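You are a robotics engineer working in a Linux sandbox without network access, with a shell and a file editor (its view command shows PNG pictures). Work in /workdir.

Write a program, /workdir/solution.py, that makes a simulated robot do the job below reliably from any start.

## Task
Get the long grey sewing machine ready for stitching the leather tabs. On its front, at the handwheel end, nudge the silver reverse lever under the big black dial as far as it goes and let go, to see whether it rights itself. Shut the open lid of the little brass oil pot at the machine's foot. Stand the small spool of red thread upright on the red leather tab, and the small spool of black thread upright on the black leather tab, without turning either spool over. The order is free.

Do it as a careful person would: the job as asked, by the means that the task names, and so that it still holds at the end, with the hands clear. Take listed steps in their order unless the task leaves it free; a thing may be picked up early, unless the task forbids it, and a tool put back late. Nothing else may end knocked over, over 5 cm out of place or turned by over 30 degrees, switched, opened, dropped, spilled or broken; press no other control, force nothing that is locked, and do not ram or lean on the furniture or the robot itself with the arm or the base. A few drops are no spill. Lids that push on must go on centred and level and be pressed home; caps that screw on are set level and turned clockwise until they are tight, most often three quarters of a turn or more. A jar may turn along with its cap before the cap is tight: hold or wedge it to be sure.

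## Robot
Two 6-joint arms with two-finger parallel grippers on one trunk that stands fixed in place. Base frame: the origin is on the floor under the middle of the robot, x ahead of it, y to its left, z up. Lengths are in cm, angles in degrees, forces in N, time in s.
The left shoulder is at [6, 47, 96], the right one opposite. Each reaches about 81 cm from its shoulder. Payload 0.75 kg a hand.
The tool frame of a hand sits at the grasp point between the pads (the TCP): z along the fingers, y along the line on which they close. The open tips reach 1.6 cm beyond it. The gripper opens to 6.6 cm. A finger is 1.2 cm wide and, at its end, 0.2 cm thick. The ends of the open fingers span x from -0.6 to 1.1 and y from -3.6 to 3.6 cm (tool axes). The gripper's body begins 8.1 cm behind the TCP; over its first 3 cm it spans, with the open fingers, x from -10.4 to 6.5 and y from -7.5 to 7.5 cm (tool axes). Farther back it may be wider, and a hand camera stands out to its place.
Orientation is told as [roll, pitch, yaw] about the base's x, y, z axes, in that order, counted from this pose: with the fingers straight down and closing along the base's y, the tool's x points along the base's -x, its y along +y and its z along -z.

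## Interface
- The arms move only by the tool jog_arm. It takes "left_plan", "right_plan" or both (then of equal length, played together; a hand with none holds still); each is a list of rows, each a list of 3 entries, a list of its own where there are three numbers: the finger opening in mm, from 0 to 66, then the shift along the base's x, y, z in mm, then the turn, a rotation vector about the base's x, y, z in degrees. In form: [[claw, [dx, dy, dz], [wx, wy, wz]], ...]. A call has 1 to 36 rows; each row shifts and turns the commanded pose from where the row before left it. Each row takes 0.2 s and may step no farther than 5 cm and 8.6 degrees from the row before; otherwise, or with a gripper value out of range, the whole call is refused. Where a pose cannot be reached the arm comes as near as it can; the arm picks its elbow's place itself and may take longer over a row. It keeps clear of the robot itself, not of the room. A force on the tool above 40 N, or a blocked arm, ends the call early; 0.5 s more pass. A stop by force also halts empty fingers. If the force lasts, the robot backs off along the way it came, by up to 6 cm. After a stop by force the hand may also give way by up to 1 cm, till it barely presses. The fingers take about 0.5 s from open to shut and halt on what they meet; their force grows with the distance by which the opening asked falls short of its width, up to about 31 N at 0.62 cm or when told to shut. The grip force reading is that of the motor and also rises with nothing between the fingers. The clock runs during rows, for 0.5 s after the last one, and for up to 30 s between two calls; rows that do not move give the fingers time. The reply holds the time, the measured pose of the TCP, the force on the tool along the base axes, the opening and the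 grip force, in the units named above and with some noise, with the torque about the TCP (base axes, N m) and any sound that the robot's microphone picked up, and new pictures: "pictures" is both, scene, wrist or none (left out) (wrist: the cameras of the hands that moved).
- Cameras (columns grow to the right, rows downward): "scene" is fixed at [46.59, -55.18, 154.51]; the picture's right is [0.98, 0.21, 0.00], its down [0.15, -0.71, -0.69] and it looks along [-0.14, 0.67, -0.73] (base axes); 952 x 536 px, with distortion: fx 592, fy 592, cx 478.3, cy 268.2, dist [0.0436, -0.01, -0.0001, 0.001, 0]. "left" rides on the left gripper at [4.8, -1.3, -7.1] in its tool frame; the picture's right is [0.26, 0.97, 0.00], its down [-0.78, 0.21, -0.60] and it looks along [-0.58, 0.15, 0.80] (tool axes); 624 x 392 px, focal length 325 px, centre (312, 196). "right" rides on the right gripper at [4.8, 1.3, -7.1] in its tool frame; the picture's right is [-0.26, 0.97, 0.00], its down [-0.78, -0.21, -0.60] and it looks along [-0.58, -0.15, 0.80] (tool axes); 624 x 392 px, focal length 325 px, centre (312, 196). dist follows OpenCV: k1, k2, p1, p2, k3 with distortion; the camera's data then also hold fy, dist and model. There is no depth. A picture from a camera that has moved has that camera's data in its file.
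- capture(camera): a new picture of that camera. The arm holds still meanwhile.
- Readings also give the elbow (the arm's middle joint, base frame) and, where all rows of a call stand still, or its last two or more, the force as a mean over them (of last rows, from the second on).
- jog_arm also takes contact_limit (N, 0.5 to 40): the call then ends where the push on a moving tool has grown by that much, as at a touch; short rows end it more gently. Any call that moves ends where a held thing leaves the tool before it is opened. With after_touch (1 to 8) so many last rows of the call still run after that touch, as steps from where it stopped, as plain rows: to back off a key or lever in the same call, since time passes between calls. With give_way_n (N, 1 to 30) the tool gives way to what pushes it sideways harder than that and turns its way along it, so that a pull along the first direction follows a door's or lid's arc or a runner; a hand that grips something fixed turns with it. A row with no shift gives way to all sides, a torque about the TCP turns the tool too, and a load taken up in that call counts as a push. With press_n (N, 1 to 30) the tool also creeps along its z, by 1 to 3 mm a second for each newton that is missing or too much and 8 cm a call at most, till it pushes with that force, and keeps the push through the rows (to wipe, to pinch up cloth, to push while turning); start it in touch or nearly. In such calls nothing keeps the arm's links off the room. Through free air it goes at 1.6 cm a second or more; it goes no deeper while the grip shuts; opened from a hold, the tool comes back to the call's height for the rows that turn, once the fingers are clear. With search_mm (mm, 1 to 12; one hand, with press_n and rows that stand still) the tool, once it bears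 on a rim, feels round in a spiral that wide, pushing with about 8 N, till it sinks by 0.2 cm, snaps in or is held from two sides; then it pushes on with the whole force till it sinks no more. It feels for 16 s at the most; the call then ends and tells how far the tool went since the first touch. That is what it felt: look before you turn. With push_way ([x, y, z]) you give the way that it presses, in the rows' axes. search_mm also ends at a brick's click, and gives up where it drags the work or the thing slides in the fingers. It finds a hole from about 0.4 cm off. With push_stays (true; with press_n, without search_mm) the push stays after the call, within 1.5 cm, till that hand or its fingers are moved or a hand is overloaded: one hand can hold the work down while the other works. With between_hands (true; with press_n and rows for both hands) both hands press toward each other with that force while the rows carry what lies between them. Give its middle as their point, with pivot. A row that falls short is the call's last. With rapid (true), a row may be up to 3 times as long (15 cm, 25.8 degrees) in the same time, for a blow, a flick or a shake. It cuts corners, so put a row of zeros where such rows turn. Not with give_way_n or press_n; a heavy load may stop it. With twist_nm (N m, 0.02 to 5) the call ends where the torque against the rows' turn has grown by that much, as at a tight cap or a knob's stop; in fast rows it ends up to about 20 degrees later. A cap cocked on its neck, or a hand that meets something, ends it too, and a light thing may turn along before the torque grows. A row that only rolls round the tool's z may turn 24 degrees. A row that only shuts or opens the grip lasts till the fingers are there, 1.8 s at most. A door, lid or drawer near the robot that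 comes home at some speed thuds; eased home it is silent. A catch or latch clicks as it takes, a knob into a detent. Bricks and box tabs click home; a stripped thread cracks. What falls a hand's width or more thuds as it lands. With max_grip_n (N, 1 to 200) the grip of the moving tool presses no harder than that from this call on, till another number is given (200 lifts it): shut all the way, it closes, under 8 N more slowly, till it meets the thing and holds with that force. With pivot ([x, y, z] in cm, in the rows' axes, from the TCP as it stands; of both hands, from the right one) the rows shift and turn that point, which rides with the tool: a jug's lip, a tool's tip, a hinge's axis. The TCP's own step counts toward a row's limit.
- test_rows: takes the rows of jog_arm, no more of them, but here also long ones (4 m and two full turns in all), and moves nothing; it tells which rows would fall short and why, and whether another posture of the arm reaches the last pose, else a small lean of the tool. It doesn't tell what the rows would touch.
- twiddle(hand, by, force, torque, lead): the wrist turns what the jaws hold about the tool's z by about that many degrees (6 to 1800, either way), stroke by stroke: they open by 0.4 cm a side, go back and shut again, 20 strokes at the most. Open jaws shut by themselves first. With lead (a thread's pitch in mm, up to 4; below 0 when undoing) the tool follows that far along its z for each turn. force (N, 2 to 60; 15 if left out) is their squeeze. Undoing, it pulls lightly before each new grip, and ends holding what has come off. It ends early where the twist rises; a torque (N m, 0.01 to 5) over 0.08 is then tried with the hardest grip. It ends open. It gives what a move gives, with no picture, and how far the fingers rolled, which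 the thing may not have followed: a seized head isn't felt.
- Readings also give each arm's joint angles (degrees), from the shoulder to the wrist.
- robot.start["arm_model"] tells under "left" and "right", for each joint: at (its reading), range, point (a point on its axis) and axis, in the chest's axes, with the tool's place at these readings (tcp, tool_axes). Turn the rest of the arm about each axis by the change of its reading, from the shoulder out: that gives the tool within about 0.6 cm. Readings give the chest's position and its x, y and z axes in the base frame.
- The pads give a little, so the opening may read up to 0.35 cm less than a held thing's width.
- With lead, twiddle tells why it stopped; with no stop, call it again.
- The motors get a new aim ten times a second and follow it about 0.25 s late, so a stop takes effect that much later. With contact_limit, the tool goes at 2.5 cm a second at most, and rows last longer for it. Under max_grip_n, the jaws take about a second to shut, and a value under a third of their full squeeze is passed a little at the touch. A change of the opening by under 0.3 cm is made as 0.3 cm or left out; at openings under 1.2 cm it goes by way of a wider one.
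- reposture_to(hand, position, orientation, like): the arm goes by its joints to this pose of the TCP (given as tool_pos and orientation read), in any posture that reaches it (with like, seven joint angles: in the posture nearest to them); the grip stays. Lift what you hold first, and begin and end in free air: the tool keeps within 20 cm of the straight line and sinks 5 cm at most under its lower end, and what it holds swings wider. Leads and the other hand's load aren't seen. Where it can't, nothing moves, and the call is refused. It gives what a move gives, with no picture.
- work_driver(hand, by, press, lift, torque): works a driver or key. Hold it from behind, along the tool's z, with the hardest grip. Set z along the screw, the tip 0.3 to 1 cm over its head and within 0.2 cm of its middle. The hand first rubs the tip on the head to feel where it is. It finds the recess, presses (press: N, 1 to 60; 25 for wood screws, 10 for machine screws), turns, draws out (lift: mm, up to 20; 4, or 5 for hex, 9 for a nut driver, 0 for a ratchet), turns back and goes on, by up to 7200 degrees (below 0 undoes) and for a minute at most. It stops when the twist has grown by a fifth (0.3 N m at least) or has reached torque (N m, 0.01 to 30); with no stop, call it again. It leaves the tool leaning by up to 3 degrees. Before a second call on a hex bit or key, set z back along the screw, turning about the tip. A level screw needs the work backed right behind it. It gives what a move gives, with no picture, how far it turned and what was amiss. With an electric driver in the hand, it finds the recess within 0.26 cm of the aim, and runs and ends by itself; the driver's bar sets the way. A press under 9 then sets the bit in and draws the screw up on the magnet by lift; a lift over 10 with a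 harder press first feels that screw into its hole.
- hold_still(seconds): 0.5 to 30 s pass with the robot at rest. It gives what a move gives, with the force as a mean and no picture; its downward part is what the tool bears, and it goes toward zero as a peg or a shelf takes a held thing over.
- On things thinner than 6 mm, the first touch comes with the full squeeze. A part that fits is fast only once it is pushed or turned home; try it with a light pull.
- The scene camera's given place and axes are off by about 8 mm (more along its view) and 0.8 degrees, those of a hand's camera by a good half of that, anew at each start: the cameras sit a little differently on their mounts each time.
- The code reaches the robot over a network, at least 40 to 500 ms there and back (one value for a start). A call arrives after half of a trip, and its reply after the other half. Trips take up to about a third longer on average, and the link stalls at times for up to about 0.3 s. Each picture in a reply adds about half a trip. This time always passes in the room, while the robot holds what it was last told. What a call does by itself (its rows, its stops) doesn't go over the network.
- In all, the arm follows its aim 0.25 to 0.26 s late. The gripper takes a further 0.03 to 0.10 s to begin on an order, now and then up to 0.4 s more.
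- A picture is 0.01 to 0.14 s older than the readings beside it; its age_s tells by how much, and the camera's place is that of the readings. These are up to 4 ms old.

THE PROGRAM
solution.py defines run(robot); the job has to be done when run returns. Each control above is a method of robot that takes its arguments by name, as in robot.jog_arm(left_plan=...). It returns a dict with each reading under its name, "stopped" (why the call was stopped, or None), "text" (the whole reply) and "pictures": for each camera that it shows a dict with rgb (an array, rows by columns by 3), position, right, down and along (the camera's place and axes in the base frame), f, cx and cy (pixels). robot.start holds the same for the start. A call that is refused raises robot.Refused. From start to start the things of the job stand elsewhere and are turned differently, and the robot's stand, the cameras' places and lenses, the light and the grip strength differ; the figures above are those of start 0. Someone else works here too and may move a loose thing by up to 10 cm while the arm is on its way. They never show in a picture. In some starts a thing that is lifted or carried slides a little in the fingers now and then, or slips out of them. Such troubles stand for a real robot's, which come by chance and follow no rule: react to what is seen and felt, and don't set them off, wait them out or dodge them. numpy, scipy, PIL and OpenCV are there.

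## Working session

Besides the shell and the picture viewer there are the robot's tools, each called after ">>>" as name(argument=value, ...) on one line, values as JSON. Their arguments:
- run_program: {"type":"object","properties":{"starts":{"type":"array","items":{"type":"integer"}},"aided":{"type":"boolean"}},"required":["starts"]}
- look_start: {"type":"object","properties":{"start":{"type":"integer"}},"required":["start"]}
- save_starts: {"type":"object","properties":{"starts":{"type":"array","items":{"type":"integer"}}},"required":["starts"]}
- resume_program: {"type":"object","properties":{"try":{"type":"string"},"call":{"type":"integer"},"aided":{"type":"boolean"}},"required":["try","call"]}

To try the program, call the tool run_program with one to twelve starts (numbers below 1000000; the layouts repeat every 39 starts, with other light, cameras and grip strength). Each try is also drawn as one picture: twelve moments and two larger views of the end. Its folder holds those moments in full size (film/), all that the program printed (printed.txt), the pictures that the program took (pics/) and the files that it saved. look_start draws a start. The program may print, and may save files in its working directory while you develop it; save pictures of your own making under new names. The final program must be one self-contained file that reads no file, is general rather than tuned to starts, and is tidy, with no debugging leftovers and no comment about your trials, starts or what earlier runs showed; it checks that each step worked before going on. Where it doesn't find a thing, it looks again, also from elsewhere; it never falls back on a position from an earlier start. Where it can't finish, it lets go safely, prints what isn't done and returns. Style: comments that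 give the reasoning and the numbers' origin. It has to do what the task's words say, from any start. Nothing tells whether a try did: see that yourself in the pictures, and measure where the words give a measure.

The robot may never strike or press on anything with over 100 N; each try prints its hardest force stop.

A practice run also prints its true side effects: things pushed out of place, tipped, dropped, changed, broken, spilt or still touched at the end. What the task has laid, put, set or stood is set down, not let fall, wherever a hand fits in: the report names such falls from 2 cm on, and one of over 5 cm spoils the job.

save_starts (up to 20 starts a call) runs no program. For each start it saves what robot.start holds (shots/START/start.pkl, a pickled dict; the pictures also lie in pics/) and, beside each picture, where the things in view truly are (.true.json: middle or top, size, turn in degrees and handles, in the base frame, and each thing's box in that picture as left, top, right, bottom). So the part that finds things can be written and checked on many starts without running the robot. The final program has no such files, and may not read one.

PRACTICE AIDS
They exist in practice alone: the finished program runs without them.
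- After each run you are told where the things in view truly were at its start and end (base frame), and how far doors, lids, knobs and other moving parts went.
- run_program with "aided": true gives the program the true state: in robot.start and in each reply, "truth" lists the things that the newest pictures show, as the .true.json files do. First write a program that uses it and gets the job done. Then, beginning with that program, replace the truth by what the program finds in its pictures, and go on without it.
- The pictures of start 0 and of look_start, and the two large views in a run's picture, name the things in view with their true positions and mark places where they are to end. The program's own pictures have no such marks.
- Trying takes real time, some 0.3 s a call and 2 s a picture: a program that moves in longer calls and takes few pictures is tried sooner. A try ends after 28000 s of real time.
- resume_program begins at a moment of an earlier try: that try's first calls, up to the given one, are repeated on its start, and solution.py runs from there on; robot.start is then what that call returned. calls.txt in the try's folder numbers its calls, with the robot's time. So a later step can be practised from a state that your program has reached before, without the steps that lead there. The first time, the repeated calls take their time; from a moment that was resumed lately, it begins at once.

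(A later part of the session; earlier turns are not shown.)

```bash
cd /workdir && cat dev/p1_vision.py
```

```text
"""Ready the sewing machine: try the reverse lever, shut the oil pot, stand the spools on their tabs.

Lengths are in cm and angles in degrees, along the base's axes. Once the machine is found, places
are told from the table top under the middle of its oil pot; until then from the base's origin.

The hands lie some degrees and millimetres from where the motors say, so nothing is reached
for blindly. Each thing is found by fitting its outline in a hand camera's picture; its known
size gives its distance, and the look is repeated from closer by, where the error no longer tells.
"""
import copy
import itertools
from collections import namedtuple

import cv2
import numpy as np
from scipy.ndimage import map_coordinates
from scipy.spatial.transform import Rotation

X, Y, UP = np.eye(3)
DEBUG = []


# ---------------------------------------------------------------------------------------------
# Shapes
# ---------------------------------------------------------------------------------------------

def turn(vector):
    """The rotation matrix of a rotation vector in degrees."""
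    return Rotation.from_rotvec(vector, degrees=True).as_matrix()


def turn_between(old, new):
    """The rotation vector, in degrees, that takes the axes `old` to `new`."""
    return Rotation.from_matrix(new @ old.T).as_rotvec(degrees=True)


def unit(vectors):
    return vectors / np.maximum(np.linalg.norm(vectors, axis=-1, keepdims=True), 1e-9)


def ring(middle, axis, radius, count=36):
    """Points on a circle about `axis`."""
    first = unit(np.cross(axis, [0.36, 0.48, 0.8]))
    second = np.cross(unit(axis), first)
    angles = np.linspace(0, 2 * np.pi, count, endpoint=False)[:, None]
    return middle + radius * (np.cos(angles) * first + np.sin(angles) * second)


def cylinder(one_end, other_end, radius):
    axis = other_end - one_end
    return np.vstack([ring(one_end, axis, radius), ring(other_end, axis, radius)])


def grid(*values):
    return np.array(list(itertools.product(*values)), float)


# A convex body, given by points, that shows higher (sign 1) or lower (sign -1) than its
# surroundings in one layer of a picture. In a list of parts, the earlier ones hide the later.
Part = namedtuple("Part", "points layer sign")

# The sizes below were measured in close pictures; they are the things' own, not places.
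# The robot faces the machine squarely, so x runs into its front and y from handwheel to needle.
POT_RADIUS, POT_FOOT, POT_RIM, LID_TOP = 2.24, 0.25, 6.5, 6.78
LID_HINGE = np.array([0.0, 2.56, 6.6])       # the hinge runs along x
DIAL_FACE = np.array([0.6, 10.86, 10.5])
DIAL_RADIUS, DIAL_DEPTH = 2.68, 1.8
LEVER_PIVOT = np.array([4.7, 11.86, 5.0])    # the lever turns about y, its paddle going down
PADDLE = np.array([-1.0, 11.86, 5.45])       # the middle of its top, which is 2.2 by 3.8
SPOOL_RADIUS, SPOOL_HEIGHT = 1.4, 4.3
THREAD_RADIUS = 1.28
# Half a spool's profile, as distance from its end and radius; the two halves are alike.
FLANGE_PROFILE = [(0.0, SPOOL_RADIUS), (0.37, SPOOL_RADIUS), (0.53, 1.0)]
THREAD_PROFILE = [(0.53, 1.0), (0.72, THREAD_RADIUS)]
BORE_RADIUS = 0.29
TAB_LENGTH, TAB_WIDTH, TAB_THICKNESS = 11.0, 6.0, 0.3
FULL_OPEN = 6.6

# A finger, in tool axes, as cross-sections: z, then its span in x, then its span outward
# from the pad. The tip lies 1.6 beyond the TCP, a little to the camera's side of it; the rest
# is as the hand's camera shows it.
FINGER = [(1.6, (-0.15, 0.85), (0.03, 0.18)),
          (-1.0, (-1.04, 1.36), (0.26, 1.37)),
          (-5.0, (-2.7, 2.3), (0.2, 3.5))]


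def finger(side, opening, sections=FINGER):
    """The corners of one finger (side 1 or -1), in tool axes."""
    return np.vstack([grid(span, side * (opening / 2 + np.array(out)), [z])
                      for z, span, out in sections])


def machine_parts(origin, pot_top):
    return [Part(origin + cylinder(POT_FOOT * UP, pot_top * UP, POT_RADIUS), "brass", 1),
            Part(origin + cylinder(DIAL_FACE, DIAL_FACE + DIAL_DEPTH * X, DIAL_RADIUS), "light", -1)]


def spool_hull(foot, axis=UP):
    return cylinder(foot, foot + SPOOL_HEIGHT * axis, SPOOL_RADIUS)


def spool_parts(foot, axis=UP):
    """Bore, upper flange, thread and lower flange. Red thread is dark in green light, too."""
    circle = ring(0.0, axis, 1.0)

    def from_foot(profile):
        return np.vstack([foot + height * axis + radius * circle for height, radius in profile])

    def from_top(profile):
        return from_foot([(SPOOL_HEIGHT - depth, radius) for depth, radius in profile])

    return [Part(from_top([(0.0, BORE_RADIUS)]), "light", -1),
            Part(from_top(FLANGE_PROFILE), "light", 1),
            Part(np.vstack([from_top(THREAD_PROFILE), from_foot(THREAD_PROFILE)]), "light", -1),
            Part(from_foot(FLANGE_PROFILE), "light", 1)]


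def tab_parts(colour, middle, yaw):
    """The tab as a rectangle with corners rounded by 0.8, its length along `yaw`."""
    corner = 0.8
    shape = np.vstack([ring(point, UP, corner, 16) for point in grid(
        np.array([-1, 1]) * (TAB_LENGTH / 2 - corner), np.array([-1, 1]) * (TAB_WIDTH / 2 - corner),
        [0, -TAB_THICKNESS])])
    points = middle + shape @ turn(yaw * UP).T
    return [Part(points, "red", 1) if colour == "red" else Part(points, "light", -1)]


# ---------------------------------------------------------------------------------------------
# Pictures, and fitting outlines in them
# ---------------------------------------------------------------------------------------------

class Picture:
    """A hand camera's picture, with the camera at `eye` and its right, down, along in `axes`."""

    def __init__(self, data, eye, axes, pivot):
        self.eye, self.axes, self.pivot = eye, axes, pivot
        self.focal = data["f"]
        self.centre = np.array([data["cx"], data["cy"]]) - 0.5
        rgb = cv2.GaussianBlur(data["rgb"].astype(np.float32), (0, 0), 0.7)
        # Table and machine are near white: the palest sixth of the picture gives exposure and cast.
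        palest = rgb.min(axis=2)
        rgb = rgb / rgb[palest >= np.percentile(palest, 84)].mean(axis=0)
        red, green, blue = np.moveaxis(np.log(rgb + 0.06), 2, 0)   # 0.06 damps grain in the dark
        self.layers = {
            "light": rgb[..., 1],
            "shade": green,
            "red": red - green,
            # Brass has green over blue like the yellow table leaf, but red over green as well.
            "brass": green - blue + 1.5 * np.minimum(red - green, 0.25),
            "may be red": 1.0 * (red - green > 0.25),
            "may be black": 1.0 * (red - green < 0.2) * (rgb[..., 1] < 0.6),
        }
        self.hidden = np.zeros(palest.shape, np.uint8)

    def project(self, points, lean=None):
        """Pixels of points; `lean` turns the camera about the TCP by that rotation vector."""
        if lean is not None:
            points = self.pivot + (points - self.pivot) @ turn(lean)
        local = (points - self.eye) @ self.axes.T
        return local[..., :2] / np.maximum(local[..., 2:], 0.5) * self.focal + self.centre

    def hide(self, points):
        """Leave out what a convex body covers, with a rim for blur and small errors."""
        hull = cv2.convexHull(np.round(self.project(points)).astype(np.int32))
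        cv2.fillConvexPoly(self.hidden, hull, 1)
        cv2.polylines(self.hidden, [hull], True, 1, 9)

    def shows(self, pixels):
        height, width = self.hidden.shape
        column, row = np.moveaxis(np.round(pixels).astype(int), -1, 0)
        inside = (column >= 2) & (column < width - 2) & (row >= 2) & (row < height - 2)
        return inside & (self.hidden[row.clip(0, height - 1), column.clip(0, width - 1)] == 0)

    def read(self, layer, pixels):
        return map_coordinates(self.layers[layer], [pixels[..., 1], pixels[..., 0]],
                               order=1, mode="nearest")

    def probe(self, layer, points, lean=None):
        """The layer's values where these points show, masked where they don't."""
        pixels = self.project(points, lean)
        return np.ma.array(self.read(layer, pixels), mask=~self.shows(pixels))

    def rays(self, chosen, step):
        """Directions through every step-th pixel that is chosen and not hidden."""
        row, column = np.nonzero((chosen & (self.hidden == 0))[::step, ::step])
        flat = (np.c_[column, row] * step - self.centre) / self.focal
        return unit(np.c_[flat, np.ones(len(flat))] @ self.axes)


def trace(picture, parts, lean):
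    """Samples along the parts' visible outlines, each tied to a point between two corners.

    Gives the corners' indices (into all the parts' points), the share of the way between them,
    the outward normals and the part's number; and for each part the share of it that shows.
    """
    rows, in_view, hulls, offset = [], [], [], 0
    for number, part in enumerate(parts):
        pixels = picture.project(part.points, lean)
        first = cv2.convexHull(pixels.astype(np.float32), returnPoints=False)[:, 0]
        second = np.roll(first, -1)
        edges = pixels[second] - pixels[first]
        lengths = np.linalg.norm(edges, axis=1)
        normals = unit(edges[:, ::-1] * [1, -1])
        count = int(np.clip(lengths.sum() / 3, 8, 64))
        along = (np.arange(count) + 0.5) / count * lengths.sum()
        edge = np.searchsorted(np.cumsum(lengths), along)
        share = 1 - (np.cumsum(lengths)[edge] - along) / np.maximum(lengths[edge], 1e-9)
        samples = pixels[first[edge]] + share[:, None] * edges[edge]
        free = np.ones(count, bool)
        for corners, outward in hulls:
            free &= ((samples[:, None] - corners) * outward).sum(axis=2).max(axis=1) > 1.5
        keep = free & picture.shows(samples)
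        in_view.append(keep.sum() / max(free.sum(), 1))
        rows.append((offset + first[edge][keep], offset + second[edge][keep], share[keep, None],
                     normals[edge][keep], np.full(keep.sum(), number)))
        hulls.append((pixels[first], normals))
        offset += len(part.points)
    return [np.concatenate(column) for column in zip(*rows)], np.array(in_view)


def nearest_edges(picture, part, pixels, normals, reach):
    """For each sample, how far along its normal the part's edge lies, and how strong it is."""
    steps = np.arange(-reach - 1, reach + 1.01, 0.5)
    values = part.sign * picture.read(part.layer, pixels[:, None] + steps[:, None] * normals[:, None])
    drop, steps = values[:, :-4] - values[:, 4:], steps[2:-2]
    best = (drop * np.exp(-0.7 * (steps / reach) ** 2)).argmax(axis=1).clip(1, len(steps) - 2)
    before, peak, after = (drop[np.arange(len(best)), best + k] for k in (-1, 0, 1))
    bend = np.minimum(before - 2 * peak + after, -1e-6)
    return steps[best] + 0.5 * np.clip(0.5 * (before - after) / bend, -1, 1), peak


# values: the shape's numbers; lean: the hand's turn beyond what was assumed; in_view and
# matched: for each part, the share of its outline that shows, and of that, that lies on an edge.
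Fit = namedtuple("Fit", "values lean in_view matched")


def fit_outlines(picture, shape, guess, spread, lean_spread, reach):
    """Adjust the numbers of `shape(values)` till its parts' outlines lie on the picture's edges.

    `spread` is how far each number may be expected to be off, `lean_spread` the same for the
    hand's direction, and `reach` (cm) how far from the outlines edges are sought at first.
    """
    prior = np.r_[np.zeros(3), guess]
    spread = np.r_[np.full(3, lean_spread), spread]
    state = prior.copy()
    distance = np.linalg.norm(shape(guess)[0].points.mean(axis=0) - picture.eye)
    for shrink in (1, 0.8, 0.6, 0.45, 0.3, 0.2, 0.1, 0):
        window = max(3.0, shrink * reach * picture.focal / distance)
        parts = shape(state[3:])
        (first, second, share, normals, owner), in_view = trace(picture, parts, state[:3])

        def pixels_at(trial):
            points = np.vstack([part.points for part in shape(trial[3:])])
            return picture.project(points[first] * (1 - share) + points[second] * share, trial[:3])

        pixels = pixels_at(state)
        offset, strength = np.zeros((2, len(owner)))
        for number, part in enumerate(parts):
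            own = owner == number
            offset[own], strength[own] = nearest_edges(picture, part, pixels[own], normals[own], window)
        slopes = np.stack([((pixels_at(state + step) - pixels) * normals).sum(axis=1) / 1e-3
                           for step in 1e-3 * np.eye(len(state))], axis=1)
        change = np.zeros(len(state))
        for _ in range(4):
            # Faint and far-off edges count little. Neighbours err alike, hence 2 px a sample.
            miss = offset - slopes @ change
            weight = np.clip(strength / 0.15, 0, 1) / (1 + (3 * miss / window) ** 2) / 2.0 ** 2
            change = np.linalg.solve(slopes.T @ (weight[:, None] * slopes) + np.diag(spread ** -2.0),
                                     slopes.T @ (weight * offset) - (state - prior) / spread ** 2)
        state = state + change
    good = (np.abs(offset - slopes @ change) < 1.5) & (strength > 0.03)
    hits, samples = (np.bincount(chosen, minlength=len(parts)) for chosen in (owner[good], owner))
    return Fit(state[3:], state[:3], in_view, hits / np.maximum(samples, 1))


def best_apart(places, scores, least, apart, count):
    """Indices of the best-scoring places, no two of them closer than `apart`."""
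    scores, chosen = np.ma.filled(scores, -np.inf).copy(), []
    while len(chosen) < count and len(scores) and scores.max() > least:
        chosen.append(scores.argmax())
        scores[np.linalg.norm(places - places[chosen[-1]], axis=1) < apart] = -np.inf
    return chosen


# ---------------------------------------------------------------------------------------------
# Finding the things: a few probes score every likely place, then the outlines confirm the best
# ---------------------------------------------------------------------------------------------

def find_camera_shift(picture):
    """How far the camera sits from its given place on the hand, judged by the open fingertips.

    The picture is in tool axes. Gives the shift and the share of the tips' outlines matched.
    """
    def shape(shift):
        return [Part(finger(side, FULL_OPEN, FINGER[:2]) - shift, "light", -1) for side in (1, -1)]

    (first, second, share, normals, _), _ = trace(picture, shape(np.zeros(3)), None)
    points = np.vstack([part.points for part in shape(np.zeros(3))])
    real = np.maximum(points[first, 2], points[second, 2]) > 0   # not the cut across the finger
    samples = (points[first] * (1 - share) + points[second] * share)[real][::2]
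    normals = normals[real][::2]
    shifts = grid(*[np.arange(-1.4, 1.41, 0.1)] * 3)             # the mount errs by 0.35 each way
    pixels = picture.project(samples - shifts[:, None])
    contrast = picture.read("shade", pixels + 3 * normals) - picture.read("shade", pixels - 3 * normals)
    best = shifts[contrast.clip(-0.5, 0.5).mean(axis=1).argmax()]
    for side in (1, -1):
        picture.hide(finger(side, FULL_OPEN, FINGER[1:]) - best)
    fit = fit_outlines(picture, shape, best, np.full(3, 0.5), 0.01, 0.15)
    return fit.values, fit.matched.min()


def fit_machine(picture, pot_top, guess, spread, lean_spread):
    """The fit of the machine's origin, or None. About half of both the pot's and the dial's
    outline has to show, and over half of that to match; the lid and glints take the rest."""
    fit = fit_outlines(picture, lambda origin: machine_parts(origin, pot_top), guess,
                       np.full(3, spread), lean_spread, 0.6 + 0.3 * spread)
    DEBUG.append(("machine", fit.matched, fit.in_view))
    return fit if fit.in_view.min() > 0.45 and fit.matched.min() > 0.55 else None


def fit_dial(picture):
    """The fit of the machine by its dial alone, from so near that the pot is out of the picture."""
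    fit = fit_outlines(picture, lambda origin: machine_parts(origin, POT_RIM)[1:], np.zeros(3),
                       np.ones(3), 0.5, 1.2)
    return fit if fit.in_view[0] > 0.6 and fit.matched[0] > 0.5 else None


def find_machine(picture, pot_top, lean_spread):
    """The fit of the brass pot with the black dial beside it, or None."""
    # Any brass pixel may be the pot's middle, at any distance from the fingertips to past the
    # arm's reach. Probes lie well within and without the pot's and the dial's radius.
    rays = picture.rays(picture.layers["brass"] > 0.75, 3)
    if not len(rays):
        return None
    rays = rays[::1 + len(rays) // 1500]
    middles = (picture.eye + np.geomspace(11, 75, 36)[:, None, None] * rays).reshape(-1, 3)
    origins = middles - 3.4 * UP
    across = unit(np.cross(UP, middles - picture.eye))[:, None]
    inner, outer = (middles[:, None] + offsets[:, :1] * across + offsets[:, 1:] * UP for offsets in
                    (grid([-1.6, 0, 1.6], [-3, -1, 1]), grid([-3.2, 3.2], [-1, 1])))
    pot = (picture.probe("brass", inner).clip(0, 0.9).mean(axis=1)
           - picture.probe("brass", outer).mean(axis=1))
    face = picture.probe("shade", origins[:, None] + ring(DIAL_FACE, X, 1.4, 6))
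    wall = picture.probe("shade", origins[:, None] + ring(DIAL_FACE + X, X, 4.0, 8))
    dial = (wall.mean(axis=1) - face.mean(axis=1) - wall.std(axis=1) / 2).clip(-1, 1.2)
    for index in best_apart(origins, pot + dial, 0.7, 2.0, 5):
        fit = fit_machine(picture, pot_top, origins[index], 3.0, lean_spread)
        if fit:
            return fit
    return None


def lever_swing(before, after):
    """By how many degrees the lever is lower in the picture `after` than in `before`, or None.
    Silver on grey has no clear outline, so the glints on and around the paddle are matched."""
    patch = PADDLE + grid(np.linspace(-1.5, 1.0, 26), np.linspace(-1.6, 1.6, 9), [0])
    pattern, angles = before.probe("light", patch), np.arange(-4, 27)
    swung = LEVER_PIVOT + (patch - LEVER_PIVOT) @ turn(angles[:, None] * Y)
    likeness = np.ma.filled([np.ma.corrcoef(pattern, seen)[0, 1]
                             for seen in after.probe("light", swung)], 0)
    DEBUG.append(("lever", likeness))
    return angles[likeness.argmax()] if likeness.max() > 0.5 else None


def lid_looks_shut(picture):
    """No brass shows where a lid open by 25 degrees or more would, and the outline of pot and lid
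    together fits an opening of under 4 degrees, which is twice what that fit errs by."""
    def shape(values):
        pot, dial = machine_parts(values[:3], POT_RIM)
        lid = (cylinder(POT_RIM * UP, LID_TOP * UP, POT_RADIUS) - LID_HINGE) @ turn(values[3] * X)
        return [pot._replace(points=np.vstack([pot.points, values[:3] + LID_HINGE + lid])), dial]

    # Even edge-on, the lid gives 0.7 in the brass layer; the grey machine behind it stays under 0.2.
    above = picture.probe("brass", LID_HINGE + turn(-np.arange(25, 130)[:, None] * X) @ (-4.0 * Y))
    fit = fit_outlines(picture, shape, [0, 0, 0, 4], [1, 1, 1, 15], 1.5, 1.0)
    DEBUG.append(("lid", above.count() / above.size, above.max(), fit.values[3], fit.matched[0], fit.in_view[0]))
    return bool(above.count() > above.size / 2 and above.max() < 0.5 and fit.values[3] < 4)


# Probes on a spool: radius, angles from the side that faces the camera, heights.
ON_THREAD = (THREAD_RADIUS, [-40, 0, 40], [1.6, 2.5])
ON_TOP = (0.95, range(0, 360, 45), [SPOOL_HEIGHT])
ON_FOOT = (1.35, [-50, 0, 50], [0.3])
IN_BORE = (0, [0], [SPOOL_HEIGHT])
BESIDE = (1.9, [-90, 90], [2.0])


def probe_spools(picture, layer, feet, probes, lean=None):
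    """A row of the layer's values for each place at which a spool is taken to stand."""
    radius, angles, heights = probes
    toward = unit((picture.eye - feet) * [1, 1, 0])[:, None]
    angle, height = grid(np.radians(angles), heights).T[..., None]
    outward = np.cos(angle) * toward + np.sin(angle) * np.cross(UP, toward)
    return picture.probe(layer, feet[:, None] + radius * outward + height * UP, lean)


def spool_scores(picture, feet):
    """How much each place looks like a standing spool: dark thread between white flanges."""
    thread, top, foot, bore, beside = (probe_spools(picture, "shade", feet, probes)
                                       for probes in (ON_THREAD, ON_TOP, ON_FOOT, IN_BORE, BESIDE))
    thread, top = thread.max(axis=1), top.min(axis=1)
    # What is beside the spool counts little, since a tab is as dark as the thread.
    gains = ((1.2, foot.mean(axis=1) - thread), (0.4, top - bore[:, 0]),
             (0.25, beside.min(axis=1) - thread))
    return (top - thread).clip(-1, 0.7) + sum(weight * np.ma.filled(gain.clip(-0.6, 0.6), 0.0)
                                              for weight, gain in gains)


def fit_spool(picture, colour, guess, lean_spread):
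    """The foot of the spool of this colour, if it stands about there; else None."""
    fit = fit_outlines(picture, spool_parts, guess, [2, 2, 0.8], lean_spread, 0.6)

    def seen(layer, probes):
        values = probe_spools(picture, layer, fit.values[None], probes, fit.lean)
        return np.ma.filled(np.ma.median(values), np.nan)

    # A spool matches by 0.6 or more, and its flanges are over twice as light as its thread.
    shaped = fit.in_view[1:3].min() > 0.6 and fit.matched[1:].mean() > 0.52
    flanged = all(seen("shade", flange) - seen("shade", ON_THREAD) > 0.6 for flange in (ON_TOP, ON_FOOT))
    coloured = seen("red", ON_THREAD) > 0.3 if colour == "red" else seen("red", ON_THREAD) < 0.15
    DEBUG.append((colour, fit.matched, fit.in_view, np.array([seen("shade", q) for q in (ON_THREAD, ON_TOP, ON_FOOT)])))
    return fit.values if shaped and flanged and coloured else None


def fit_held_spool(picture, foot, axis):
    """Foot and axis of the spool in the fingers, from about where it should be; else None."""
    def axis_of(values):
        return turn(np.r_[values[3:], 0]) @ axis

    whole = copy.copy(picture)
    whole.hidden = np.zeros_like(picture.hidden)   # from the camera, the spool is before the fingers
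    fit = fit_outlines(whole, lambda values: spool_parts(values[:3], axis_of(values)),
                       np.r_[foot, 0, 0], [1, 1, 1, 10, 10], 0.01, 0.6)
    DEBUG.append(("held", fit.matched, fit.in_view))
    return (fit.values[:3], axis_of(fit.values)) if fit.matched[1:].mean() > 0.5 else None


def find_spool(picture, colour, lean_spread):
    """The foot of the standing spool of this colour, or None."""
    # Any pixel of the colour may be the thread's near side, half way up. That is tried at three
    # levels, since the hand's height is in doubt. Far off and at a graze, too little is seen.
    rays = picture.rays(picture.layers["may be " + colour] > 0.5, 2)
    rays = rays[rays[:, 2] < -0.2]
    sides = np.vstack([picture.eye + rays * (level - picture.eye[2]) / rays[:, 2:]
                       for level in (1, 2, 3)])
    sides = sides[np.linalg.norm(sides - picture.eye, axis=1) < 45]
    feet = sides - 2.0 * UP - THREAD_RADIUS * unit((picture.eye - sides) * [1, 1, 0])
    for index in best_apart(unit(feet - picture.eye), spool_scores(picture, feet), 0.7, 0.025, 8):
        foot = fit_spool(picture, colour, feet[index], lean_spread)
        if foot is not None:
            return foot
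    return None


Tab = namedtuple("Tab", "middle yaw")   # the middle of its upper face; the way its length runs


def fit_tab(picture, colour, guess, lean_spread, least_in_view):
    """The tab of this colour, if it lies about there; else None."""
    values = np.r_[guess.middle, guess.yaw]
    for reach in (1.5, 0.8):   # the second round frees a side that had caught on a shadow
        fit = fit_outlines(picture, lambda values: tab_parts(colour, values[:3], values[3]),
                           np.r_[values[:2], guess.middle[2], values[3]], [2, 2, 0.6, 15],
                           lean_spread, reach)
        values = fit.values
    if fit.in_view[0] < least_in_view or fit.matched[0] < 0.6:
        return None
    # Its face must have the colour and be even: its grain is up to 0.06, the black cords' from 0.17.
    tab = Tab(values[:3], values[3])
    face = grid(np.linspace(-4.6, 4.6, 24), np.linspace(-2.2, 2.2, 12), [0])
    face = tab.middle + face @ turn(tab.yaw * UP).T
    red, shade = (picture.probe(layer, face, fit.lean).compressed() for layer in ("red", "shade"))
    if len(red) < 20:
        return None
    grain = np.median(np.abs(np.diff(shade)))
    DEBUG.append((colour, np.median(red), np.median(shade), grain, fit.matched[0], fit.in_view[0]))
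    red, shade = np.median(red), np.median(shade)
    coloured = red > 0.25 if colour == "red" else -0.1 < red < 0.2 and shade < -0.4
    return tab if coloured and grain < 0.09 else None


def find_tab(picture, colour, lean_spread):
    """The leather tab of this colour, or None."""
    layer, sign = ("red", 1) if colour == "red" else ("shade", -1)
    middles = np.r_[picture.eye[:2], TAB_THICKNESS] + grid(*[np.arange(-45, 45, 0.8)] * 2, [0])
    share = picture.probe("may be " + colour, middles[:, None] + ring(0, UP, 2.4, 8)).mean(axis=1)
    # Seen flatter than 30 degrees, a tab is a strip like any dark edge.
    steep = unit(middles - picture.eye)[:, 2] < -0.5
    places = np.array([np.r_[middle, yaw] for middle in middles[steep & (share.filled(0) > 0.5)]
                       for yaw in range(0, 180, 10)]).reshape(-1, 4)
    if not len(places):
        return None
    axes = np.transpose(turn(places[:, 3:] * UP), (0, 2, 1))
    # Probes lie about 0.8 within and without the tab's edge. Leather is even; the cords are not.
    inner = grid([-4.6, -2.3, 0, 2.3, 4.6], [-2.1, 0, 2.1], [0])
    outer = np.vstack([grid([-4.5, -1.5, 1.5, 4.5], [-3.9, 3.9], [0]),
                       grid([-6.4, 6.4], [-2, 0, 2], [0])])
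    within, without = (sign * picture.probe(layer, places[:, None, :3] + offsets @ axes)
                       for offsets in (inner, outer))
    usual = np.ma.median(within, axis=1)[:, None]
    scores = (usual - without).clip(-0.3, 0.6).sum(axis=1) / len(outer) \
        - 1.5 * np.abs(within - usual).clip(0, 0.5).mean(axis=1)
    for index in best_apart(places[:, :3], scores, 0.12, 2.5, 5):
        tab = fit_tab(picture, colour, Tab(places[index, :3], places[index, 3]), lean_spread, 0.6)
        if tab:
            return tab
    return None
```

```bash
cd /workdir && cat dev/p2_room.py dev/p0_debug.py dev/p5_debug.py dev/build.sh dev/final.py dev/ed1.py dev/fin.py dev/d.sh; ls; ls tries 2>/dev/null | tail -30
```

```text
# ---------------------------------------------------------------------------------------------
# Room for the hand: the arms keep clear of the robot only, so the rest is reckoned here
# ---------------------------------------------------------------------------------------------

class Trouble(Exception):
    """A step cannot go on; the text says why."""


class OutOfReach(Trouble):
    """A move was not begun, for want of reach or room."""


FINGERS_DOWN = np.diag([-1.0, 1.0, -1.0])
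TIPS = np.array([0.35, 0.0, 1.6])   # the middle of the shut fingertips, in tool axes
# By the arm's model: from the wrist to the TCP; upper arm and forearm, which are about equal.
HAND_LENGTH, ARM_LENGTH = 20.0, 60.6

# A box between two corners, or, with an axis (0, 1 or 2), the cylinder that fills that box.
Solid = namedtuple("Solid", "low high axis")

# The machine's bulk, measured in pictures like its fittings.
MACHINE_SOLIDS = [Solid((2.6, -4.9, 0), (16.2, 17, 8.2), None),       # foot
                  Solid((2.6, -2.9, 0), (16.2, 90, 22.5), None),      # pillar and arm
                  Solid((2.5, -10.8, 11), (13.3, -7.6, 21.8), 1),     # handwheel
                  Solid((4.7, -7.6, 13.2), (11.1, -2.9, 19.6), 1),    # its hub
                  Solid((0.6, 8.1, 7.8), (2.6, 13.6, 13.2), 0)]       # dial
FITTING_SOLIDS = [Solid((-2.3, -2.3, 0), (2.3, 2.3, 7.0), 2),         # oil pot
                  Solid((-2.1, 8, 4.6), (2.6, 13.8, 5.5), None)]      # lever
OPEN_LID_SOLID = Solid((-2.3, 2.3, 6), (2.3, 4.8, 12.4), None)

# The hand behind its fingers, in tool axes: the gripper's given spans, cut to its visible shape.
HAND_BOXES = [((-3.8, -7.5, -11.5), (2.5, 7.5, -8.1)),       # rails
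              ((2.5, -2.8, -9.5), (6.5, 2.8, -6.6)),         # camera
              ((-9.6, -2.3, -14.0), (-3.8, 2.3, -8.9)),      # the housing opposite it
              ((-10.7, -2.3, -13.0), (-9.6, 2.3, -10.6)),    # and that housing's nose
              ((-4.0, -4.0, -23.0), (4.0, 4.0, -11.5))]      # wrist


def pointing(yaw, tilt):
    """Tool axes with the fingers tilted from straight down toward `yaw`, closing level."""
    return turn(yaw * UP) @ turn(-tilt * Y) @ FINGERS_DOWN


def spool_solid(foot):
    return Solid(foot - SPOOL_RADIUS * (X + Y), foot + SPOOL_RADIUS * (X + Y) + SPOOL_HEIGHT * UP, 2)


def hand_points(opening):
    """Points over the hand's surface, in tool axes, close enough that no spool fits between."""
    points = []
    for low, high in HAND_BOXES:
        box = grid(*[np.linspace(a, b, int((b - a) / 1.8) + 2) for a, b in zip(low, high)])
        points.append(box[((box == low) | (box == high)).any(axis=1)])
    for side in (1, -1):
        corners = finger(side, opening, FINGER + [(-8.1, *FINGER[-1][1:])]).reshape(-1, 4, 3)
        edges = np.linspace(corners[:-1], corners[1:], 4).reshape(-1, 4, 3)
        points += [edges.reshape(-1, 3), (edges + edges[:, [1, 3, 0, 2]]).reshape(-1, 3) / 2]
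    return np.vstack(points)


def clearance(points, solids):
    """The least distance from any of the points to any of the solids; below 0 inside one."""
    least = np.inf
    for low, high, axis in solids:
        offset, half = points - np.add(low, high) / 2, np.subtract(high, low) / 2
        outside = np.abs(offset) - half
        if axis is not None:
            radial = np.linalg.norm(np.delete(offset, axis, -1), axis=-1) - half[axis - 1]
            outside = np.stack([outside[..., axis], radial], axis=-1)
        distance = np.linalg.norm(outside.clip(0), axis=-1) + outside.max(axis=-1).clip(None, 0)
        least = min(least, distance.min())
    return least


def in_plain_view(picture, foot, solids):
    """Whether a spool standing there would be near, whole in the picture and behind nothing."""
    outline = cylinder(foot, foot + SPOOL_HEIGHT * UP, SPOOL_RADIUS + 0.5)
    return (np.linalg.norm(foot - picture.eye) < 35 and picture.shows(picture.project(outline)).all()
            and clearance(np.linspace(picture.eye, foot + UP, 30), solids) > SPOOL_RADIUS)


def ease(hand, positions, axes):
    """The arm's least margin over these poses of the TCP, in steps of 2 cm of reach or 3 to 10
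    degrees of a joint. It is 0 a little short of each limit. Near full stretch the joints' friction
    alone reads as a force that ends a move; and with the wrist within 12 degrees of straight, the
    joints on either side of it would have to whirl round."""
    axes = axes @ hand.lean.T
    wrists = positions - HAND_LENGTH * axes[..., 2] - hand.shoulder
    reach = np.linalg.norm(wrists, axis=1, keepdims=True)
    slope = np.arcsin(wrists[:, 2:] / reach) - np.arccos((reach / ARM_LENGTH).clip(0, 1))
    outward = unit(wrists * [1, 1, 0])
    forearm, level = np.cos(slope) * outward + np.sin(slope) * UP, np.cross(UP, outward)
    from_forearm = np.stack([np.cross(level, forearm), level, forearm], axis=1) @ axes
    twist, bend, roll = np.abs(Rotation.from_matrix(from_forearm).as_euler("ZYZ", degrees=True)).T
    return min((ARM_LENGTH - 1.5 - reach.max()) / 2, (reach.min() - 16) / 2, (bend.min() - 12) / 3,
               (120 - bend.max()) / 3, (160 - twist.max()) / 10, (165 - roll.max()) / 10)


Stance = namedtuple("Stance", "merit room yaw tilt")


def best_stance(hand, stops, points, solids, tilt, asides):
    """The best yaw for a hand so tilted, whose TCP has to pass through `stops(yaw, tilt)`.

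    Room and ease count up to 3 cm, well over what the looks leave in doubt. `asides` are the
    turns to be tried, counted from pointing away from the shoulder; the first is preferred.
    """
    best = Stance(-np.inf, -np.inf, 0.0, tilt)
    outward = stops(0.0, tilt)[0] - hand.shoulder
    for aside in asides:
        yaw = np.degrees(np.arctan2(outward[1], outward[0])) + aside
        axes, path = pointing(yaw, tilt), stops(yaw, tilt)
        margin = ease(hand, path, axes)
        cost = 0.015 * abs(aside - asides[0]) + 0.3 * max(3.0 - margin, 0)
        if margin > 0 and 3.0 - cost > best.merit:
            room = clearance(path[:, None] + points @ axes.T, solids)
            best = max(best, Stance(min(room, 3.0) - cost, room, yaw, tilt))
    return best


def route(hand, position, axes, points, solids, level=False):
    """Poses 4 cm and 12 degrees apart at most, on the shortest way there with one corner that
    leaves 2.5 cm of room and some ease, or as much as its ends do. Unless the hand has to stay
    `level`, the corner may be raised, with the fingers lowered to keep the wrist bent."""
    def margins(path, turned):
        cloud = path[:, None] + points @ np.transpose(turned, (0, 2, 1))
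        return np.array([clearance(np.vstack([cloud, (cloud[1:] + cloud[:-1]) / 2]), solids),
                         ease(hand, path, turned)])

    def leg(start, start_axes, end, end_axes):
        rotation = turn_between(start_axes, end_axes)
        count = int(max(np.linalg.norm(end - start) / 4, np.linalg.norm(rotation) / 12)) + 1
        shares = np.arange(1, count + 1)[:, None] / count
        return start + shares * (end - start), turn(shares * rotation) @ start_axes

    at_ends = np.minimum(margins(hand.tcp[None], hand.axes[None]), margins(position[None], axes[None]))
    wanted = np.minimum([2.5, 1.0], at_ends - 0.3)
    halfway = turn(turn_between(hand.axes, axes) / 2) @ hand.axes
    spread = np.arange(-20, 21, 5)
    detours = grid(spread, spread, [0], [0]) if level else grid(spread, spread, [0, 7], [0, 25])
    best, best_spare = None, np.full(2, -np.inf)
    for *offset, lowering in detours[np.argsort(np.linalg.norm(detours * [1, 1, 1, 0.2], axis=1))]:
        corner = (hand.tcp + position) / 2 + offset, turn(lowering * halfway[:, 1]) @ halfway
        legs = leg(hand.tcp, hand.axes, *corner), leg(*corner, position, axes)
        path, turned = map(np.concatenate, zip(*legs))
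        if ease(hand, path, turned) - wanted[1] > best_spare.min():
            spare = margins(np.vstack([hand.tcp, path]), np.vstack([[hand.axes], turned])) - wanted
            if spare.min() > best_spare.min():
                best, best_spare = list(zip(path, turned)), spare
                dbg("  route", np.array(offset), lowering, spare + wanted)
        if best_spare.min() >= 0:
            return best
    if (best_spare + wanted < [0.5, -1.0]).any():
        raise OutOfReach(f"there is no free way for the {hand.side} hand")
    return best


import pickle, time
LOG, PICS, NOTES = [], [], []
import io
DBG = io.StringIO()
def dbg(*a):
    print(file=DBG, *[np.round(x, 2).tolist() if isinstance(x, (np.ndarray, float)) else x for x in a])
TRUE = {}
def truth_line(rep):
    o = []
    for x in rep.get('truth', []):
        if x['name'] == 'reverse lever':
            TRUE['o'] = np.array(x['pivot']) - [4.7, 8.36, 5]
    origin = TRUE.get('o', np.zeros(3))
    for x in rep.get("truth", []):
        if x["name"] in ("reverse lever", "oil reservoir lid"):
            o.append(f"{x['name'][:3]}={x['now']}")
        if x["name"] == "thread spool":
            o.append(f"sp{np.round(x['centre'] - origin, 1).tolist()}t{x['tilt']}".replace(" ", ""))
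    return " ".join(o)
def dbg_jog(h):
    r = h.reply
    dbg("  jog", h.side[0], len(LOG) - 2, "t", r["time_s"], "tcp", h.tcp, "lag", h.aim - h.tcp, "rot", np.round(turn_between(h.told_axes, h.aim_axes)).astype(int), "F", np.round(r[h.side + "_wrist_force"]).astype(int), "w", h.width,
        "j", np.round(r[h.side + "_joint angles"][4:]).astype(int), r["stopped"] or "", [v for k, v in r.items() if "reach" in k] or "", [l for l in r["text"].split("\n") if "sound" in l or "hear" in l] or "", truth_line(r))
def keep_picture(h, reply):
    if PICS and PICS[-1][4] == len(LOG) - 2 and PICS[-1][0] == h.side:
        return
    r = dict(reply); r["pictures"] = {h.side: dict(reply["pictures"][h.side])}
    PICS.append((h.side, r, h.camera_shift, h.lean, len(LOG) - 2, {"origin": h.origin}))
def tag(**k):
    PICS[-1][-1].update(k)
def dump():
    open('dbg.txt', 'w').write(DBG.getvalue())
    for p in PICS:
        c = p[1]["pictures"][p[0]]
        c["rgb"] = cv2.imencode(".png", c["rgb"])[1]
    pickle.dump(([(s, {k: v for k, v in r.items() if k != "pictures"}) for s, r in LOG], PICS), open("log.pkl", "wb"))


_run = run
def run(robot):
    try:
        _run(robot)
    finally:
        dump()
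#!/bin/sh
cd /workdir; cat dev/p1_vision.py dev/p0_debug.py dev/p2_room.py dev/p3_hand.py dev/p4_task.py dev/p5_debug.py > solution.py; python3 -c "import ast;ast.parse(open('solution.py').read())"
"""Write solution.py without the practice hooks."""
import re, ast
text = ''.join(open(f'/workdir/dev/{n}.py').read() for n in ('p1_vision', 'p2_room', 'p3_hand', 'p4_task'))
lines = [l for l in text.split('\n') if not re.match(r'\s*(dbg|dbg_jog|tag)\(', l) and 'DEBUG' not in l]
text = '\n'.join(lines)
ast.parse(text)
open('/workdir/solution.py', 'w').write(text)
import re
def sub(path, old, new, count=1):
    s=open(path).read()
    assert s.count(old)>=1, (path, old[:60])
    assert count!=1 or s.count(old)==1, (path,'many', old[:60])
    open(path,'w').write(s.replace(old,new))
V,R,H,T='dev/p1_vision.py','dev/p2_room.py','dev/p3_hand.py','dev/p4_task.py'
"""Final true spool offsets from the true tab middles, and the hardest readings, for logged aided runs."""
import sys, glob, pickle, numpy as np
for pat in sys.argv[1:]:
    for r in sorted(glob.glob('runs/' + pat)):
        log, pics = pickle.load(open(r + '/log.pkl', 'rb'))
        sp, tabs = {}, {}
        fmax = 0; o = [np.array(x["pivot"]) - [4.7, 8.36, 5] for s, rep in log for x in rep.get("truth", []) if x["name"] == "reverse lever"][0]
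        for s, rep in log:
            fmax = max(fmax, np.linalg.norm(rep[s + '_wrist_force']))
            for x in rep.get('truth', []):
                key = int(np.linalg.norm(np.subtract(x["centre"], o)[:2] - [-21.3, 0.4]) < 4)
                if x['name'] == 'thread spool': sp[str(key)] = x
                if x['name'] == 'leather tab': tabs[str(key)] = x
        if '-v' in sys.argv: print(sp, tabs)
        out = []
        for k, x in sp.items():
            d = min((np.linalg.norm(np.subtract(x['centre'], t['centre'])[:2]), kk) for kk, t in tabs.items())
            out.append(f"{k}->{d[1]} {d[0]:.1f} t{x['tilt']}")
        print(r[5:], ' | '.join(out), f'Fmax {fmax:.0f}')
#!/bin/sh
# d.sh run from to : compact debug log
sed -n "${2:-1},${3:-9999}p" /workdir/runs/$1/dbg.txt | sed 's/, /,/g; s/np.float64//g; s/  */ /g' | cut -c1-${W:-200}
dev
pics
runs
shots
solution.py
start0
view
```

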